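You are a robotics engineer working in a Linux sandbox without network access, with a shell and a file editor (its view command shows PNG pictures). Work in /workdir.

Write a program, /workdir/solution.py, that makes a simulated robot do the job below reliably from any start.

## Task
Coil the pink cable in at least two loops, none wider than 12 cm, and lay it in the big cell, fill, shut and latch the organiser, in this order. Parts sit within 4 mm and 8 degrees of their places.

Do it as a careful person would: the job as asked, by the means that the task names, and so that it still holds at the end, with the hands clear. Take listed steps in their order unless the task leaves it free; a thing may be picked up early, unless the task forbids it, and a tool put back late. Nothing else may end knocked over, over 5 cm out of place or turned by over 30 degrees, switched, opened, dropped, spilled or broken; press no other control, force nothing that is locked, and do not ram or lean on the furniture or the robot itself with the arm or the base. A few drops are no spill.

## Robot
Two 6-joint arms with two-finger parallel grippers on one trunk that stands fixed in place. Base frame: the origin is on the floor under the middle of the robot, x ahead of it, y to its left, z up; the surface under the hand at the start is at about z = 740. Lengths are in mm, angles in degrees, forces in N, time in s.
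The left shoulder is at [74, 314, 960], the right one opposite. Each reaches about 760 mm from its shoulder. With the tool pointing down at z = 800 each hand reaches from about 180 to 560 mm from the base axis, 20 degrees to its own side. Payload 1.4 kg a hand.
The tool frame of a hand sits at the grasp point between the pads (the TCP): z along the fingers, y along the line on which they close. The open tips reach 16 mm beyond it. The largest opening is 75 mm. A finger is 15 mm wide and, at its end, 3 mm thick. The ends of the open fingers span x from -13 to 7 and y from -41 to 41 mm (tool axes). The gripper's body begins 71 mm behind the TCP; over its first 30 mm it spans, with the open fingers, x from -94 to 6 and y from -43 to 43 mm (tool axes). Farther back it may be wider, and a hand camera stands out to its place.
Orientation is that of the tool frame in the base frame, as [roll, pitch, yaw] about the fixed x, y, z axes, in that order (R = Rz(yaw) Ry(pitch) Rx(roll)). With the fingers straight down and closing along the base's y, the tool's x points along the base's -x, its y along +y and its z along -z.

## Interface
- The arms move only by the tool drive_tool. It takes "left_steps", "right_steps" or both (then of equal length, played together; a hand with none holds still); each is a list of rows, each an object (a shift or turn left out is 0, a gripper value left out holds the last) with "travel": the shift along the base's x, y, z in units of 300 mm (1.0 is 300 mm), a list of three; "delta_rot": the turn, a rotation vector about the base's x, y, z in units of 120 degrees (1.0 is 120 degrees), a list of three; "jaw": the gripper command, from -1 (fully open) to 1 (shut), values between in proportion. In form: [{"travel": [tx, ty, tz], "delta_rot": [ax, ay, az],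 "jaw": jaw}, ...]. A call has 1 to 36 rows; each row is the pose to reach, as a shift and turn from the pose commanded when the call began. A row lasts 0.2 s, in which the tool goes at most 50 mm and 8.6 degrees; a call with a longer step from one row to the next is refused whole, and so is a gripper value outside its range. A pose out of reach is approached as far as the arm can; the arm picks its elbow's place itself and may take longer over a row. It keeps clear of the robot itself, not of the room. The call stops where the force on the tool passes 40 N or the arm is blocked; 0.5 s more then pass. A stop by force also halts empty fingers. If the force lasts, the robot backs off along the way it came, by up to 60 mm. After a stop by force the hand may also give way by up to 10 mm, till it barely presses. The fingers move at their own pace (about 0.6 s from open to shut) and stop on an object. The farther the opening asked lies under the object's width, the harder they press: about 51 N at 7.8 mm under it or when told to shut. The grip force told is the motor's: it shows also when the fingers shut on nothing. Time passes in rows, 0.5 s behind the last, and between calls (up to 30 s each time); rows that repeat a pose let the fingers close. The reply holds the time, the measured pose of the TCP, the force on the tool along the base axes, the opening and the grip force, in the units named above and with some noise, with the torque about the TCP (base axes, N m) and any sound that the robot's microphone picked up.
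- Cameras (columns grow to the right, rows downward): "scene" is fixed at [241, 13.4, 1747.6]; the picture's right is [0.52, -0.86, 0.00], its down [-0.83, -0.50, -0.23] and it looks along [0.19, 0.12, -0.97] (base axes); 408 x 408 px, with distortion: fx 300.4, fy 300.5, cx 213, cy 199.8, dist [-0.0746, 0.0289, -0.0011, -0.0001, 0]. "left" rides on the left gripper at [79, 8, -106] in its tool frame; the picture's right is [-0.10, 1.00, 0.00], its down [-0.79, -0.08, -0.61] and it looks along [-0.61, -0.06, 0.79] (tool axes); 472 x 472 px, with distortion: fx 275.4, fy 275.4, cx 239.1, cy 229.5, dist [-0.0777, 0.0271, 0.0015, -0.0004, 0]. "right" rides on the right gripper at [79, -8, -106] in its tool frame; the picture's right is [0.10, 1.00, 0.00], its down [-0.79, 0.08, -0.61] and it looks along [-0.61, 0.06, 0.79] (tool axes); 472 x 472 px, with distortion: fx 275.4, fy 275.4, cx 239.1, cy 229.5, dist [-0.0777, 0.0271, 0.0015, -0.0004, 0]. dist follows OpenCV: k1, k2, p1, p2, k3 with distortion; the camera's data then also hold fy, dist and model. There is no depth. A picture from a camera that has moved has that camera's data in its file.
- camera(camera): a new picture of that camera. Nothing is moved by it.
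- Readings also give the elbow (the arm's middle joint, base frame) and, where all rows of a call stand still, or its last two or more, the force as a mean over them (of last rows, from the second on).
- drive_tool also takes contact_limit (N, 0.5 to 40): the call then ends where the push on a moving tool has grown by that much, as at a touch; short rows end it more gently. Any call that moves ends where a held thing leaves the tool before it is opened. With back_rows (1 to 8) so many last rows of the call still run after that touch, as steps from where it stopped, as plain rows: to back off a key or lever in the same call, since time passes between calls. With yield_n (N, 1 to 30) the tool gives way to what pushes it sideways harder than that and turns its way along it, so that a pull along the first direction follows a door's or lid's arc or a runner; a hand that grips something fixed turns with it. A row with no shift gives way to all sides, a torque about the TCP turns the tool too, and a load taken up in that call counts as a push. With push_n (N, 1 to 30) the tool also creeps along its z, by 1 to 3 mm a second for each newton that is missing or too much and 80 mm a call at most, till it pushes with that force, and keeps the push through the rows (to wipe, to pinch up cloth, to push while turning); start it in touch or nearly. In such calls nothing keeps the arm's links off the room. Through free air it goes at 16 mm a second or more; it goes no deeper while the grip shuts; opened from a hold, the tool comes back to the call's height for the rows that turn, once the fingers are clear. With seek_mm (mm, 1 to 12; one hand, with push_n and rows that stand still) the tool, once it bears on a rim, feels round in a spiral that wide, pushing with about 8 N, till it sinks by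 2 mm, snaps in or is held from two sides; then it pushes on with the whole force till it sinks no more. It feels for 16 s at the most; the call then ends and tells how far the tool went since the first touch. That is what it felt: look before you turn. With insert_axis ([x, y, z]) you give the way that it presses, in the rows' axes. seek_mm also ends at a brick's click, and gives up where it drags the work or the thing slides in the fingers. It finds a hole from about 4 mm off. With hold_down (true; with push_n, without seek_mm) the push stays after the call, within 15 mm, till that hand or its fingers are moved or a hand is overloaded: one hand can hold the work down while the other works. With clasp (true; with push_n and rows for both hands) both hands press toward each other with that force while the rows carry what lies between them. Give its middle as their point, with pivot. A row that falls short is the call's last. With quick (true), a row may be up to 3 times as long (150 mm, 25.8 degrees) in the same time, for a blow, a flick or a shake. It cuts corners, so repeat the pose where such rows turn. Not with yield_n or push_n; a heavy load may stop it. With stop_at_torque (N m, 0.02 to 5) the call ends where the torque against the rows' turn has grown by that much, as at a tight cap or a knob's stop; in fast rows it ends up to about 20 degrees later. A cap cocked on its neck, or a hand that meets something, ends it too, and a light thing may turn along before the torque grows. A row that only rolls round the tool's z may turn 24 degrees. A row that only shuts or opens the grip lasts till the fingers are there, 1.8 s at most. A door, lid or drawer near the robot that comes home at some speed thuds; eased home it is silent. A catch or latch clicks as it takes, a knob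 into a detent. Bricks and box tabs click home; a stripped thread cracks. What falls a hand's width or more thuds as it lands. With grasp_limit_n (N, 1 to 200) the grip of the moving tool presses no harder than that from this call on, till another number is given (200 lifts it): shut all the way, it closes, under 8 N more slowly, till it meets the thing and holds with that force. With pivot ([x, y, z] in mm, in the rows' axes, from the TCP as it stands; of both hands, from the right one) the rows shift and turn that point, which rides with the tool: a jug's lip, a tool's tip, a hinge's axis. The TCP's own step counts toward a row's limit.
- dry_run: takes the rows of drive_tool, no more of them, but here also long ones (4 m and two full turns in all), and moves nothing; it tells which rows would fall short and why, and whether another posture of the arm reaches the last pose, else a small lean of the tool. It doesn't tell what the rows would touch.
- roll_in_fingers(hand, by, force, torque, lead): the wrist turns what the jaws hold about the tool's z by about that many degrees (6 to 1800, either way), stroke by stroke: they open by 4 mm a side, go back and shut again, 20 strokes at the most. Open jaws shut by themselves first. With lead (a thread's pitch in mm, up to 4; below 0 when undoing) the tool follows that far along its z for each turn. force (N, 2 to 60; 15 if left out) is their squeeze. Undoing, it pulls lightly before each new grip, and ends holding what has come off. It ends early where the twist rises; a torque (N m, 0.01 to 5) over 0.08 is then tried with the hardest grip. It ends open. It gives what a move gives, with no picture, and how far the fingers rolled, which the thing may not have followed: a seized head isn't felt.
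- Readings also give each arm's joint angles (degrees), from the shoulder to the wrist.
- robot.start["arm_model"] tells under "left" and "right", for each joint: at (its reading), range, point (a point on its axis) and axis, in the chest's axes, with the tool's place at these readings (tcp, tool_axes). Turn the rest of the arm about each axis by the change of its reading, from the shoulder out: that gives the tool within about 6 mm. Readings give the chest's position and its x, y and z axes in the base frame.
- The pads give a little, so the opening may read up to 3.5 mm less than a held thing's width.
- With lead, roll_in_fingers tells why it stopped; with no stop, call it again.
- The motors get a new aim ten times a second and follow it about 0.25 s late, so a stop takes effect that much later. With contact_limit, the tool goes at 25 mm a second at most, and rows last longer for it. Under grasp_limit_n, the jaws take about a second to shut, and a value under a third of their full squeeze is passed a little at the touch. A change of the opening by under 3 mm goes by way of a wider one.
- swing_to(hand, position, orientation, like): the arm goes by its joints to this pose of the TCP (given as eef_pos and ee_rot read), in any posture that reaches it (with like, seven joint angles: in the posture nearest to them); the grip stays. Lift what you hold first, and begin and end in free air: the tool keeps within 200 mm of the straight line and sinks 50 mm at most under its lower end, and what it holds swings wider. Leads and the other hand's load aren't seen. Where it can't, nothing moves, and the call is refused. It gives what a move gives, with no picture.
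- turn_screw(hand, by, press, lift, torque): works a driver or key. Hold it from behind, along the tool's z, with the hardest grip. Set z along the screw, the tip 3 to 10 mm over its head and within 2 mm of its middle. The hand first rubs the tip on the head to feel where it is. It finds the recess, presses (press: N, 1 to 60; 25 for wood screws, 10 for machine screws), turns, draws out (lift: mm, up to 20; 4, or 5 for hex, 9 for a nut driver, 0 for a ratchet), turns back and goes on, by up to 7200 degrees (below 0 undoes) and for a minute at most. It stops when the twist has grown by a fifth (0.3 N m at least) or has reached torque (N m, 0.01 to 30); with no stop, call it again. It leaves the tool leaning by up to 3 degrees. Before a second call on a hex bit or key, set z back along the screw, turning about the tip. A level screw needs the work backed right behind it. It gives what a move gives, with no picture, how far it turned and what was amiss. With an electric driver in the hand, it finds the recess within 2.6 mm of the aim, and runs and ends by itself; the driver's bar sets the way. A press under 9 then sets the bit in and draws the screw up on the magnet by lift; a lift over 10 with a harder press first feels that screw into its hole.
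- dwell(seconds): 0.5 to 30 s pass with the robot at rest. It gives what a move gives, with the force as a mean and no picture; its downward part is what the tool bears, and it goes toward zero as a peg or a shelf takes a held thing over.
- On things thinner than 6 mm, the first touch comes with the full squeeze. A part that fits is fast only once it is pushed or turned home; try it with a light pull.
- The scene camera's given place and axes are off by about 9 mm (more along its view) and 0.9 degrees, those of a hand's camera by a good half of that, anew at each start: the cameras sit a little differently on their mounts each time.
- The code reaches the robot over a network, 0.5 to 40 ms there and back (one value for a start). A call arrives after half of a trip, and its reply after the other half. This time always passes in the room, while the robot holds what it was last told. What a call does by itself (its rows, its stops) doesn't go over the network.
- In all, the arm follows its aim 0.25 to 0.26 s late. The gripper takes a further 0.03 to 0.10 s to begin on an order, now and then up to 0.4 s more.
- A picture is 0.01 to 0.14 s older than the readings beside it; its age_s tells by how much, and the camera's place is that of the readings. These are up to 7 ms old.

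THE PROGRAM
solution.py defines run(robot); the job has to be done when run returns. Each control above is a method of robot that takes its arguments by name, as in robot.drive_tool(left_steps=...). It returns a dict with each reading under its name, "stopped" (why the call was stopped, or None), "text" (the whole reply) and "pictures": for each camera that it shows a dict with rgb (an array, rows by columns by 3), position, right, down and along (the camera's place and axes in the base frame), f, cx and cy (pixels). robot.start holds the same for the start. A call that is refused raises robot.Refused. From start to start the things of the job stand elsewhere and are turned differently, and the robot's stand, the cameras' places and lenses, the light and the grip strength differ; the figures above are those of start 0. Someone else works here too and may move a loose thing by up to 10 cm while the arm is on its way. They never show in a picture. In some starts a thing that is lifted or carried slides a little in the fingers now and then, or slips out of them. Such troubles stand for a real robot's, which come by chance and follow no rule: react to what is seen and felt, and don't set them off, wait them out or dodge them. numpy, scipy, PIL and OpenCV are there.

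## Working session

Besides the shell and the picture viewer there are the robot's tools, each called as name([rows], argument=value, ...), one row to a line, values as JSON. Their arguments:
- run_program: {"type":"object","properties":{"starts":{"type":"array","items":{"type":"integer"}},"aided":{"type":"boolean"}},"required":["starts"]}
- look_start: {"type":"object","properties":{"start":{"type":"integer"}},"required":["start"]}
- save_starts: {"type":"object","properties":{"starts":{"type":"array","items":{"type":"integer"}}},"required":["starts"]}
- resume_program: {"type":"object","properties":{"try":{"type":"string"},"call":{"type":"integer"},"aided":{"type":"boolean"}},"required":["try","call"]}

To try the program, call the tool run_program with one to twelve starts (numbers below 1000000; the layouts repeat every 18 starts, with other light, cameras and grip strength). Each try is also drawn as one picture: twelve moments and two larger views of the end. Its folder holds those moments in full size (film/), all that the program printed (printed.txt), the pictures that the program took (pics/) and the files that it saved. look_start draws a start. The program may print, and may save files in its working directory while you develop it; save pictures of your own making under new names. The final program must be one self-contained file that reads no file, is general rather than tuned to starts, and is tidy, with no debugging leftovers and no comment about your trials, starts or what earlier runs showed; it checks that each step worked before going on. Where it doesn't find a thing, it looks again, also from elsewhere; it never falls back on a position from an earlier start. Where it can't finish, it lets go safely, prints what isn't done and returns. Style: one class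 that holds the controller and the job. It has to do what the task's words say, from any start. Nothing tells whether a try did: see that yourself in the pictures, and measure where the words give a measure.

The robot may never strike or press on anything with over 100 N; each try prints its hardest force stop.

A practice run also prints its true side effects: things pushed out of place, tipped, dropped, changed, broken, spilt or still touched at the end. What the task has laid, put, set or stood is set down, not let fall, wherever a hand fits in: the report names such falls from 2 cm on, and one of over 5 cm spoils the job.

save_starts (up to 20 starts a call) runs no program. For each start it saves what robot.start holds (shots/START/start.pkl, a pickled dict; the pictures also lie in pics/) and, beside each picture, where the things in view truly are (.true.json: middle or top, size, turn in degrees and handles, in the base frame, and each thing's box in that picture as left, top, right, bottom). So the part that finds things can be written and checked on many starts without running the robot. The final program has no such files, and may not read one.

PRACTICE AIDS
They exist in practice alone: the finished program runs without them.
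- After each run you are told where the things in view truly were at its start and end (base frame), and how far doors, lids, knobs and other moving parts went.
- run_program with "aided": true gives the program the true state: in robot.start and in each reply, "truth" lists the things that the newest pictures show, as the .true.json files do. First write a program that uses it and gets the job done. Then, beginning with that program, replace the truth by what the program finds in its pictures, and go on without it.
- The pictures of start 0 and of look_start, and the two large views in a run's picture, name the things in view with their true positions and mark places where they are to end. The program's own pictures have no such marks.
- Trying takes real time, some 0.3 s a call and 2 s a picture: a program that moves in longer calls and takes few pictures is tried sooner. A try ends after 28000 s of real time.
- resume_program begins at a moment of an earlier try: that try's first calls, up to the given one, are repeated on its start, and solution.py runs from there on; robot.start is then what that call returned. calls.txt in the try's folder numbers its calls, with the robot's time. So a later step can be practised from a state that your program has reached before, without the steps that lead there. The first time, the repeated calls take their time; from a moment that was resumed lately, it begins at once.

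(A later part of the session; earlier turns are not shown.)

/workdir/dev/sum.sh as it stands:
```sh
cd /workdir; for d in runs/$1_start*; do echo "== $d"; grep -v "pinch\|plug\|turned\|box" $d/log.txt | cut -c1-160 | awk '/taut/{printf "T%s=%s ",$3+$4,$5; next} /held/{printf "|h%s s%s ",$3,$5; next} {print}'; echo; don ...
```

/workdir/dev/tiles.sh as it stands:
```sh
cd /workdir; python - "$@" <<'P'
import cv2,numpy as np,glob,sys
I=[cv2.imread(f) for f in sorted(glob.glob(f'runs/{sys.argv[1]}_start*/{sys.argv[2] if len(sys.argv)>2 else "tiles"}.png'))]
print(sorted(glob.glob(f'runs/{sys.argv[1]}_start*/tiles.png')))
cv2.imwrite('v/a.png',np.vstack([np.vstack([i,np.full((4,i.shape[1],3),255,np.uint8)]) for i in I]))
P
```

```bash
cd /workdir; sed -n 294,456p dev/job.py
```

```text
                    rot=np.array([shot['right'], shot['down'], shot['along']], float).T,
                    bright=np.log(cv2.GaussianBlur(0.6 * rgb[..., 2] + 0.4 * rgb[..., 1], (0, 0), 0.7) + 25))

    def camera(self, view):
        """True place and axes of the camera that took a view."""
        hand, error = view['hand'], self.error[view['hand']]
        pos, rot = self.corrected(hand, view['angles'], view['pos'], view['rot'])
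        tool = self.chain(hand, view['angles'] + error[:6])[1]
        return pos + tool @ error[6:9], spin(tool @ error[9:]) @ rot

    def project(self, view, points, camera=None):
        """Pixels of points in the base frame; those out of sight land outside the picture."""
        pos, rot = camera or self.camera(view)
        local = (np.asarray(points, float) - pos) @ rot
        x, y = (local[..., k] / np.maximum(local[..., 2], 1e-3) for k in (0, 1))
        r2 = np.minimum(x * x + y * y, 3.0)
        k1, k2, p1, p2, k3 = view['dist']
        radial = 1 + r2 * (k1 + r2 * (k2 + r2 * k3))
        bent = np.stack([x * radial + 2 * p1 * x * y + p2 * (r2 + 2 * x * x),
                         y * radial + 2 * p2 * x * y + p1 * (r2 + 2 * y * y)], -1)
        return np.where((r2 < 3.0)[..., None], bent * view['focal'] + view['middle'], -99.0)

    def overhead(self, view, layer, centre, half, height, yaw=0.0, cell=1.0, fill=0.0):
        """A layer of a view on a level plane: rows run along yaw, columns to the left of it."""
        rows, cols = (np.arange(-(n // cell), n // cell + 1) * cell for n in np.broadcast_to(half, 2))
        flat = centre[:2] + rows[:, None, None] * heading(yaw) + cols[None, :, None] * heading(yaw + 90)
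        pixels = self.project(view, np.dstack([flat, np.full(flat.shape[:2], height)])).astype(np.float32)
        return cv2.remap(layer, pixels[..., 0], pixels[..., 1], cv2.INTER_LINEAR, borderValue=fill)

    def aim(self, hand, point, yaw=0.0, lean=0.0, roll=0.0, height=920.0):
        """A reachable pose, leaning more if need be, whose camera has the point in the clear part of its picture."""
        for extra in (0, 10, 20, 30, 40):
            rot = facing(yaw, lean + extra, roll)
            eye, ray = rot @ CAMERA, rot @ np.array([-0.28, 0.0, 0.96])
            pos = np.r_[point[:2] - eye[:2] + ray[:2] * (height + eye[2] - TABLE) / ray[2], height]
            if (pos + rot @ [-130, 0, -130])[0] < 570 and self.reachable(hand, pos, rot):
                return pos, rot
        return None

    def look(self, hand, point, **how):
        """A picture of a place on the table, or None if the hand cannot take it that way."""
        goal = self.aim(hand, np.asarray(point, float), **how)
        if goal is None or not self.move(hand, *goal, jaw=75, hold=1):
            return None
        return self.picture(hand)

    def radial(self, hand, point):
        """Heading from the arm's first axis to a point."""
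        return bearing(np.asarray(point)[:2] - self.arm[hand]['points'][0, :2])

    # ---------------------------------------------------------------- the organiser and the calibration

    def placed(self, points, box=None):
        """Base-frame place of (left, back, height) points of the organiser."""
        box = self.box if box is None else box
        points = np.asarray(points, float)
        flat = box[:2] + points[..., :1] * heading(box[2] + 90) + points[..., 1:2] * heading(box[2])
        return np.concatenate([flat, points[..., 2:]], -1)

    def spot_box(self, view, centre=(330, 20), radius=190, yaws=np.arange(-50, 51, 2.0)):
        """Score and pose of the best match of the organiser's rim in a view."""
        centre, best, half = np.array(centre, float), (0.0, None), radius + 150
        for yaw in yaws:
            top = self.overhead(view, view['bright'], centre, half, RIM, yaw, 2.0, np.nan)
            ridges = []
            for axis in (0, 1):
                ridge = np.nan_to_num(top - np.maximum(np.roll(top, 2, axis), np.roll(top, -2, axis)))
                ridge = ndi.uniform_filter1d(np.clip(ridge, -0.03, 0.08), 7, 1 - axis)
                ridges.append(ndi.maximum_filter1d(ridge, 3, axis).clip(0))
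            score = 0
            for (a, b), weight in zip(LINES[:RIM_LINES, :, 1::-1], (1, 1, 1, 1, 2, 2)):
                axis, length = int(a[0] != b[0]), int(np.linalg.norm(b - a) / 2)
                line = ndi.uniform_filter1d(ridges[axis], length, 1 - axis) * length * weight
                score = score + np.roll(line, -np.round((a + b) / 4).astype(int), (0, 1))
            score = score[75:-75, 75:-75]
            if score.max() > best[0]:
                back, left = (np.array(np.unravel_index(score.argmax(), score.shape)) - radius // 2) * 2.0
                best = score.max(), np.r_[centre + back * heading(yaw) + left * heading(yaw + 90), yaw]
        return best

    def edges(self, view, box, lines, reach):
        """Points on the organiser's lines, each with the nearest bright ridge in the view and the normal there."""
        counts = (np.linalg.norm(lines[:, 1] - lines[:, 0], axis=1) / 4).astype(int)
        points = np.vstack([np.linspace(a, b, n) for (a, b), n in zip(lines, counts)])
        ahead = points + np.repeat((lines[:, 1] - lines[:, 0]) / counts[:, None], counts, 0)
        pixels = self.project(view, self.placed(points, box))
        along = self.project(view, self.placed(ahead, box)) - pixels
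        along /= np.linalg.norm(along, axis=1)[:, None] + 1e-9
        normal = np.c_[-along[:, 1], along[:, 0]]
        offsets = np.arange(-reach - 3, reach + 3.1, 0.5)
        across = pixels[:, None] + offsets[:, None] * normal[:, None]
        profile = np.mean([ndi.map_coordinates(view['bright'], (across + k * along[:, None]).T[::-1], order=1,
                                               cval=np.nan).T for k in (-2, 0, 2)], 0)
        flanks = profile[:, :-12], profile[:, 12:]
        ridge = np.nan_to_num(profile[:, 6:-6] - 0.6 * np.maximum(*flanks) - 0.4 * np.minimum(*flanks))
        offsets = offsets[6:-6]
        peak = (ridge * np.exp(-0.5 * (offsets / reach) ** 2)).argmax(1)
        inner = np.clip(peak, 1, len(offsets) - 2)
        before, top, after = (ridge[np.arange(len(ridge)), inner + k] for k in (-1, 0, 1))
        offset = offsets[inner] + np.clip(0.25 * (before - after) / np.minimum(before - 2 * top + after, -1e-6), -.5, .5)
        good = (top > 0.04) & (peak == inner)
        return points[good], (pixels + offset[:, None] * normal)[good], normal[good]

    def edge_terms(self, view, box, found):
        """Distances of found edges from the model's, and their slopes for the arm's errors and the box's pose."""
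        points, pixels, normal = found
        hand, (pos, rot) = view['hand'], self.camera(view)
        world = self.placed(points, box)
        now = self.project(view, world, (pos, rot))
        slope = np.stack([((self.project(view, world + 0.1 * e, (pos, rot)) - now) * normal).sum(1) / 0.1
                          for e in np.eye(3)], 1)
        _, tool, pivots, axes = self.chain(hand, view['angles'] + self.error[hand][:6])

        def about(pivot, axis):
            return np.radians((np.cross(axis, world - pivot) * slope).sum(1))
        arm = np.c_[np.transpose([-about(p, a) for p, a in zip(pivots, axes)]), -slope @ tool,
                    np.transpose([-about(pos, a) for a in tool.T])]
        return ((pixels - now) * normal).sum(1), arm, np.c_[slope[:, :2], about(np.r_[box[:2], 0], [0, 0, 1])]

    def fingertips(self, views):
        """Pixels of the two open fingertips, which stand dark in all the views of one hand."""
        grey = np.median([view['rgb'].mean(2) / np.median(view['rgb'][:200]) for view in views], 0)
        found = []
        for x, y in np.round(self.tip_pixels(views[0])).astype(int):
            patch = ndi.gaussian_filter(grey[y - 40:y + 60, x - 45:x + 45], 0.7)
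            level = (np.percentile(patch[-25:], 25) + np.median(patch[:25])) / 2
            labels = ndi.label(ndi.binary_opening(patch < level, np.ones((2, 2))))[0]
            rows, cols = np.nonzero(labels == np.bincount(labels[-1], minlength=2)[1:].argmax() + 1)
            found.append([cols[rows < rows.min() + 3].mean() + x - 45, rows.min() + y - 40.5])
        return np.array(found)

    def tip_pixels(self, view):
        """Where the open fingertips should show in a view."""
        pos, rot = self.corrected(view['hand'], view['angles'], *view['tool'])
        return self.project(view, pos + np.array([[6, -39, 15.5], [6, 39, 15.5]]) @ rot.T)

    def tip_terms(self, view, found):
        """Distances of the found fingertips from the model's, and their slopes for the camera's mount."""
        error, now, slopes = self.error[view['hand']], self.tip_pixels(view), []
        for k in range(6, 12):
            error[k] += 0.01
            slopes.append((self.tip_pixels(view) - now).ravel() / 0.01)
            error[k] -= 0.01
        return (found - now).ravel(), np.transpose(slopes)

    def calibrate(self, views):
        """Fit both arms' joint offsets and camera mounts, and the organiser's pose, to its lines in the views."""
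        self.box = np.median([view['box'] for view in views], 0)
        prior = np.r_[np.tile([2.0] * 5 + [3.0] + [3.5] * 3 + [0.5] * 3, 2), 100, 100, 100] ** -2.0
        own = [[view for view in views if view['hand'] == hand] for hand in HANDS]
        tips = [self.fingertips(some) for some in own]
        for first, (count, reach) in enumerate(((RIM_LINES, 6), (RIM_LINES, 8), (RIM_LINES, 5), (None, 5), (None, 3.5),
                                                (None, 2.5), (None, 2.5))):
            found = [self.edges(view, self.box if first else view['box'], LINES[:count], reach) for view in views]
            for scale in (4, 1, 0.4) if first else (100, 10, 3, 1):
                normal = np.diag(prior)
                pull = -prior * np.r_[self.error['left'], self.error['right'], 0, 0, 0]
                for view, edges in zip(views, found):
                    miss, arm, box = self.edge_terms(view, self.box, edges)
                    jac = np.zeros((len(miss), 27))
                    jac[:, 12 * HANDS.index(view['hand']):][:, :12], jac[:, 24:] = arm, box
                    weighted = jac.T * 0.25 / (1 + (miss / (scale * reach / 2)) ** 2)
                    normal, pull = normal + weighted @ jac, pull + weighted @ miss
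```

```bash
cd /workdir; cat dev/rod.py; ls runs; nproc; free -g
```

```text
import numpy as np, mujoco, cv2
from scipy.spatial.transform import Rotation as Rot
from scipy.interpolate import splprep, splev
def resample(P,n):
    P=np.asarray(P,float); s=np.r_[0,np.cumsum(np.linalg.norm(np.diff(P,axis=0),axis=1))]
    t=np.linspace(0,s[-1],n); return np.c_[[np.interp(t,s,P[:,k]) for k in range(P.shape[1])]].T
def smooth(P,n=400):
    t,u=splprep(np.asarray(P,float).T,s=0); return np.array(splev(np.linspace(0,1,n),t)).T
def quat(R): return Rot.from_matrix(R).as_quat()[[3,0,1,2]]
class Rod:
    """shape: 2D polyline (mm) from the wide plug's back to the small plug's back. z=0 is the table."""
    def __init__(s,shape,Lgb=80,gj=0.7,mu=0.6,mub=0.4,ky=1/45,mw=0.2,ms=0.08,n=44,L=885,box=None,dt=0.002,keep=1.0):
        P=resample(shape,n+1); e=np.diff(P,axis=0); a=np.unwrap(np.arctan2(e[:,1],e[:,0]))
        a=np.r_[a[0],a,a[-1]]; l=L/n/1000; rho=0.02; EI=rho*9.81*(Lgb/1000)**3; s.EI=EI
        s.n=n; s.l=l; s.ky=ky*1000*l
        lens=np.r_[0.038,np.full(n,l),0.028]; s.lens=lens; mid=(n+2)//2; s.mid=mid
        k=EI/l; dmp=k*0.02; arm=max(k*dt*dt*1.0,2e-8)
        def geom(i,sg):
            c=sg*lens[i]/2
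            if i==0: return f'<geom type="box" pos="{c} 0 0" size="0.019 0.0075 0.004" mass="{mw*rho}"/>'
            if i==n+1: return f'<geom type="box" pos="{c} 0 0" size="0.014 0.0055 0.003" mass="{ms*rho}"/>'
            return f'<geom type="capsule" fromto="0 0 0 {sg*lens[i]} 0 0" size="0.0019" mass="{rho*l}"/>'
        def J(i): return ''.join(f'<joint name="{ax}{i}" axis="{v}" stiffness="{k*g}" damping="{dmp*g}" armature="{arm}"/>' for ax,v,g in (('z','0 0 1',1),('y','0 1 0',1),('x','1 0 0',gj)))
        fw=''.join(f'<body name="b{i}" pos="{lens[i-1]} 0 0">{J(i)}{geom(i,1)}' for i in range(mid+1,n+2))+'</body>'*(n+1-mid)
        bw=''.join(f'<body name="b{i}" pos="{0 if i==mid-1 else -lens[i+1]} 0 0">{J(i)}{geom(i,-1)}' for i in range(mid-1,-1,-1))+'</body>'*mid
        B=''
        if box is not None:
            w=lambda x,y,sx,sy,z=.0135,sz=.0135: f'<geom type="box" pos="{x} {y} {z}" size="{sx} {sy} {sz}" friction="{mub}" priority="2" contype="1" conaffinity="0"/>'
            B=f'<body pos="{box[0]/1000} {box[1]/1000} 0" euler="0 0 {box[2]}">'+w(0,.0335,.064,.1015,-.003,.005)+w(.063,.0335,.001,.1015)+w(-.063,.0335,.001,.1015)+w(0,-.067,.064,.001)+w(0,.067,.064,.001)+w(0,.134,.064,.001)+w(0,.1,.001,.033)+w(.031,.1,.028,.028,.012,.01)+\
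              f'<geom type="box" pos="0.131 .0335 .0165" euler="0 8.4 0" size=".065 .1015 .002" friction="{mub}" priority="2" contype="1" conaffinity="0"/></body>'
        H=''.join(f'<body name="h{h}" mocap="true" pos="0 0 2"/>'+''.join(f'<body name="f{h}{j}" mocap="true" pos="0 {j} 3"><geom type="box" size="0.005 0.002 0.03" pos="0 0 0.03" friction="0.8" priority="3" contype="1" conaffinity="0"/></body>' for j in (0,1)) for h in (0,1))
        E=''.join(f'<weld name="w{h}_{i}" body1="h{h}" body2="b{i}" active="false" solref="0.004 1" solimp="0.999 0.9999 0.001" torquescale="0.05"/>' for h in (0,1) for i in range(n+2))
        xml=f'''<mujoco><option timestep="{dt}" integrator="implicitfast" cone="elliptic" impratio="10" tolerance="1e-6" iterations="20" jacobian="sparse"/>
<default><geom friction="{mu}" solref="0.005 1" solimp="0.97 0.995 0.001"/></default>
<worldbody><geom type="plane" size="2 2 .1" priority="1" contype="1" conaffinity="0"/>{B}{H}<body name="b{mid}"><freejoint/>{geom(mid,1)}{fw}{bw}</body></worldbody><equality>{E}</equality></mujoco>'''
        s.m=m=mujoco.MjModel.from_xml_string(xml); s.d=d=mujoco.MjData(m); s.box=box
        s.bid=np.array([m.body(f'b{i}').id for i in range(n+2)])
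        ids=[i for i in range(n+2) if i!=mid]
        s.qz=np.array([m.joint(f'z{i}').qposadr[0] for i in ids]); s.qy=s.qz+1; s.qx=s.qz+2
        ang=np.array([a[i]-a[i-1] if i>mid else a[i]-a[i+1] for i in ids])
        d.qpos[s.qz]=ang; m.qpos_spring[s.qz]=ang*keep
        d.qpos[:3]=[*(P[mid-1]/1000),0.004]; d.qpos[3:7]=[np.cos(a[mid]/2),0,0,np.sin(a[mid]/2)]
        s.hand=[None,None]; s.log=[]; s.hp=[None,None]
        s.run(0.3)
    def pts(s):
        X=s.d.xpos[s.bid]; A=s.d.xmat[s.bid].reshape(-1,3,3)[:,:,0]; m=s.mid
        return 1000*np.vstack([X[:m]-A[:m]*s.lens[:m,None],X[m:],X[-1]+A[-1]*s.lens[-1]])
    def seg(s,i):
        P=s.pts(); return (P[i]+P[i+1])/2, s.d.xmat[s.bid[i]].reshape(3,3).copy()
    def plastic(s):
        q,r=s.d.qpos,s.m.qpos_spring; dz,dy=q[s.qz]-r[s.qz],q[s.qy]-r[s.qy]; n=np.hypot(dz,dy)+1e-9
        f=np.maximum(0,1-s.ky/n); r[s.qz]+=f*dz; r[s.qy]+=f*dy
    def run(s,T,fn=None):
        n=max(1,int(round(T/s.m.opt.timestep)))
        for k in range(n):
            if fn: fn((k+1)/n)
            mujoco.mj_step(s.m,s.d)
            if k%10==0: s.plastic()
    def setp(s,h,p,R):
        s.hp[h]=(np.array(p,float),R); s.d.mocap_pos[3*h]=np.array(p)/1000; s.d.mocap_quat[3*h]=quat(R)
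    def grab(s,h,segs,p=None,R=None):
        segs=np.atleast_1d(segs); c,Rs=s.seg(segs[0])
        if p is None: p=c
        if R is None: R=Rot.from_euler('z',np.arctan2(Rs[1,0],Rs[0,0])).as_matrix()
        s.setp(h,p,R)
        for i in segs:
            e=s.m.equality(f'w{h}_{i}').id; b=s.bid[i]; Rb=s.d.xmat[b].reshape(3,3); c=s.seg(i)[0]/1000
            s.m.eq_data[e,:3]=Rb.T@(c-s.d.xpos[b]); s.m.eq_data[e,3:6]=R.T@(c-np.array(p)/1000); s.m.eq_data[e,6:10]=quat(R.T@Rb); s.d.eq_active[e]=1
    def release(s,h):
        s.d.eq_active[h*(s.n+2):(h+1)*(s.n+2)]=0; s.hp[h]=None
    def move(s,T,*tg):
        """tg: (h, p, rotvec degrees)"""
        st=[(h,s.hp[h][0],np.array(p,float),s.hp[h][1],np.radians(rv)) for h,p,rv in tg]
        def fn(u):
            for h,p0,p1,R0,rv in st: s.setp(h,p0+(p1-p0)*u,Rot.from_rotvec(rv*u).as_matrix()@R0)
        s.run(T,fn)
    def snap(s,t=''): s.log.append((t,s.pts(),[None if h is None else h[0].copy() for h in s.hp]))
def draw(log,box=None,c=(0,0),span=400,size=260,cols=6):
    ims=[]
    for t,P,H in log:
        k=size/span; im=np.full((size+size//2,size,3),245,np.uint8)
        tp=lambda p:(int((size/2-(p[1]-c[1])*k)*16),int((size/2-(p[0]-c[0])*k)*16)); sd=lambda p:(tp(p)[0],int((size*1.5-4-p[2]*k)*16))
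        if box is not None:
            R=Rot.from_euler('z',box[2],degrees=True).as_matrix()[:2,:2]
            Q=np.array([[62,66],[62,-66],[-62,-66],[-62,66]])@R.T+box[:2]
            cv2.polylines(im,[np.int32([tp(q) for q in Q])],True,(90,90,90),1,cv2.LINE_AA,4)
            cv2.rectangle(im,sd([0,box[1]+66,27]),sd([0,box[1]-66,0]),(90,90,90),1,cv2.LINE_AA,4)
        for i in np.argsort(P[1:,2]+P[:-1,2]):
            z=(P[i,2]+P[i+1,2])/2; col=(140,60,230) if z<12 else (0,150,230) if z<27 else (200,120,0)
            w=4 if i==0 else 3 if i==len(P)-2 else 1
            cv2.line(im,tp(P[i]),tp(P[i+1]),col,w,cv2.LINE_AA,4); cv2.line(im,sd(P[i]),sd(P[i+1]),col,w,cv2.LINE_AA,4)
        for h in H:
            if h is not None: cv2.circle(im,tp(h),60,(0,140,0),1,cv2.LINE_AA,4)
        cv2.putText(im,str(t),(3,12),0,0.4,(0,0,0),1); im[:,-1]=0; im[-1]=0; ims.append(im)
    while len(ims)%cols: ims.append(np.zeros_like(ims[0]))
    return np.vstack([np.hstack(ims[r:r+cols]) for r in range(0,len(ims),cols)])
px1=[(292,130),(290,155),(285,180),(268,205),(240,217),(200,221),(160,218),(125,225),(95,245),(78,275),(68,310),(57,410),(64,455),(85,495),(125,522),(170,538),(260,555),(340,565),(400,568),(450,562),(490,548),(520,520),(545,472),(555,420),(558,360),(555,320),(538,287),(510,265),(465,254),(420,240),(396,218),(386,190),(386,160),(390,138)]
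S1=smooth([(543-v*.6,-83-u*.6) for u,v in px1])
px13=[(68,138),(55,163),(44,188),(22,202),(0,212),(-17,235),(-14,263),(0,283),(30,314),(62,337),(100,346),(140,342),(200,318),(260,293),(300,272),(320,238),(314,202),(285,178),(235,164),(200,168),(175,187),(155,210),(132,219),(113,210),(109,188),(120,168)]
S13=smooth([(533-v,12-u) for u,v in px13])
002_start4
003_start1
004_start1
005_start1
006_start13
007_start13
008_start13
009_start13
010_start13
011_start13
012_start13
013_start13
013_start2
013_start5
014_start13
014_start2
014_start5
015_start13
015_start2
016_start13
016_start2
016_start7
017_start13
017_start2
017_start4
018_start1
019_start4
020_start4
021_start1
021_start13
021_start2
021_start4
021_start7
022_start4
2
               total        used        free      shared  buff/cache   available
Mem:               3           0           3           0           0           3
Swap:              0           0           0
```

View /workdir/start0/pics/000_scene.png

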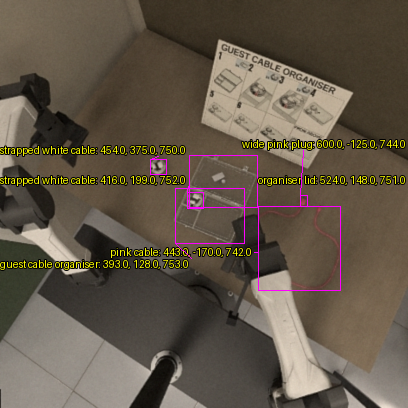

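```bash
cd /workdir; sh dev/tiles.sh 021; sh dev/sum.sh 021 | cut -c1-700; ls runs/021_start13 runs/021_start13/film | head -40
```

```text
['runs/021_start1/tiles.png', 'runs/021_start13/tiles.png', 'runs/021_start2/tiles.png', 'runs/021_start4/tiles.png', 'runs/021_start7/tiles.png']
== runs/021_start1
|h14.2 s |h15.7 s |h9.8 s 91.2 BOTH
91.2 variant 74 130 140 36
T918=903 |h1.4 s52 T869=837 |h1.3 s74 T781=756 |h1.4 s74 T700=674 |h9.9 s62 T630=629 T640=636 T652=643 |h2.4 s58 T634=607 |h3.2 s74 T551=549 T561=555 T573=568 |h2.7 s66 T559=550 T569=552 |h1.4 s74 T496=468 |h1.8 s74 T412=385 |h1.4 s70 T333=306 |h1.3 s68 T256=232 |h1.3 s66 T184=162 
== runs/021_start13
|h14.4 s |h15.6 s |h9.9 s 88.1 BOTH
88.1 variant 74 130 140 36
T918=903 |h1.5 s52 T869=839 |h1.5 s74 T783=757 |h1.1 s74 T701=677 |h1.5 s74 T621=622 T631=629 T643=641 |h1.1 s74 T621=618 T631=622 T643=623 |h1.5 s74 T567=544 |h1.5 s82 T480=453 |h2.3 s58 T413=388 |h2.3 s70 T336=312 |h2.7 s70 T260=244 |h21.3 s70 T192=192 T202=199 T214=209 |h1.1 s74 T188=183 T198=185 
== runs/021_start2
|h14.1 s |h14.2 s |h9.8 s 89.8 BOTH
89.8 variant 74 130 145 8
T918=903 |h1.1 s52 T869=840 |h1.0 s74 T784=770 |h1.0 s74 T714=695 |h1.3 s74 T639=622 |h2.2 s66 T574=544 |h2.2 s78 T484=451 |h1.0 s74 T395=371 |h1.4 s66 T323=293 |h1.4 s64 T247=221 |h0.5 s60 T179=157 
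== runs/021_start4
|h14.3 s |h14.3 s |h9.7 s 88.5 BOTH
88.5 variant 60 112 122 36
T918=903 |h0.9 s52 T869=839 |h1.6 s60 T797=786 |h1.6 s60 T744=744 T754=752 T766=765 |h1.8 s60 T744=743 T754=751 T766=763 |h1.6 s60 T744=742 T754=750 T766=762 |h1.6 s60 T744=742 T754=750 T766=763 |h0.9 s60 T744=742 T754=750 T766=755 |h0.9 s60 T713=691 |h0.7 s60 T649=648 T659=657 T671=669 |h1.2 s60 T649=648 T659=655 T671=668 |h0.5 s60 T649=646 T659=655 T671=664 |h0.9 s60 T649=647 T659=655 T671=663 |h1.2 s60 T649=647 T659=655 T671=663 |h1.4 s60 T649=646 T659=654 T671=662 |h0.9 s60 T649=646 T659=656 T671=663 |h0.7 s60 T649=646 T659=654 T671=661 |h1.2 s60 T649=647 T659=655 T671=661 |h1.2 s60 T649=646 T659=654 T671=661 
== runs/021_start7
|h14.2 s |h14.5 s |h9.8 s 88.9 BOTH
88.9 variant 60 112 130 8
T918=904 |h1.2 s52 T870=846 |h1.2 s52 T812=810 T822=819 T834=831 |h1.5 s60 T804=803 T814=810 T826=815 |h0.8 s60 T804=801 T814=805 T826=812 |h1.5 s60 T770=772 T780=778 T792=791 |h1.0 s60 T770=770 T780=776 T792=789 |h1.5 s60 T770=770 T780=778 T792=790 |h1.5 s60 T770=772 T780=778 T792=785 |h1.0 s60 T770=766 T780=773 T792=775 |h1.2 s60 T733=715 |h0.0 s60 T673=673 T683=682 T695=693 |h1.0 s60 T673=675 T683=683 T695=694 |h1.5 s60 T673=672 T683=682 T695=694 |h1.0 s60 T673=674 T683=680 T695=684 |h1.0 s60 T673=669 T683=674 T695=676 |h0.0 s60 T634=635 T644=643 T656=655 |h1.5 s60 T634=615 |h1.0 s60 T573=546 
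runs/021_start13:
cal.pkl
calls.txt
film
film.png
log.txt
maps.npy
pics
printed.txt
solution.py
state.pkl
tiles.png

runs/021_start13/film:
00_0s.png
01_23s.png
02_41s.png
03_67s.png
04_90s.png
05_106s.png
06_133s.png
07_158s.png
08_197s.png
09_245s.png
10_288s.png
11_338s.png
```

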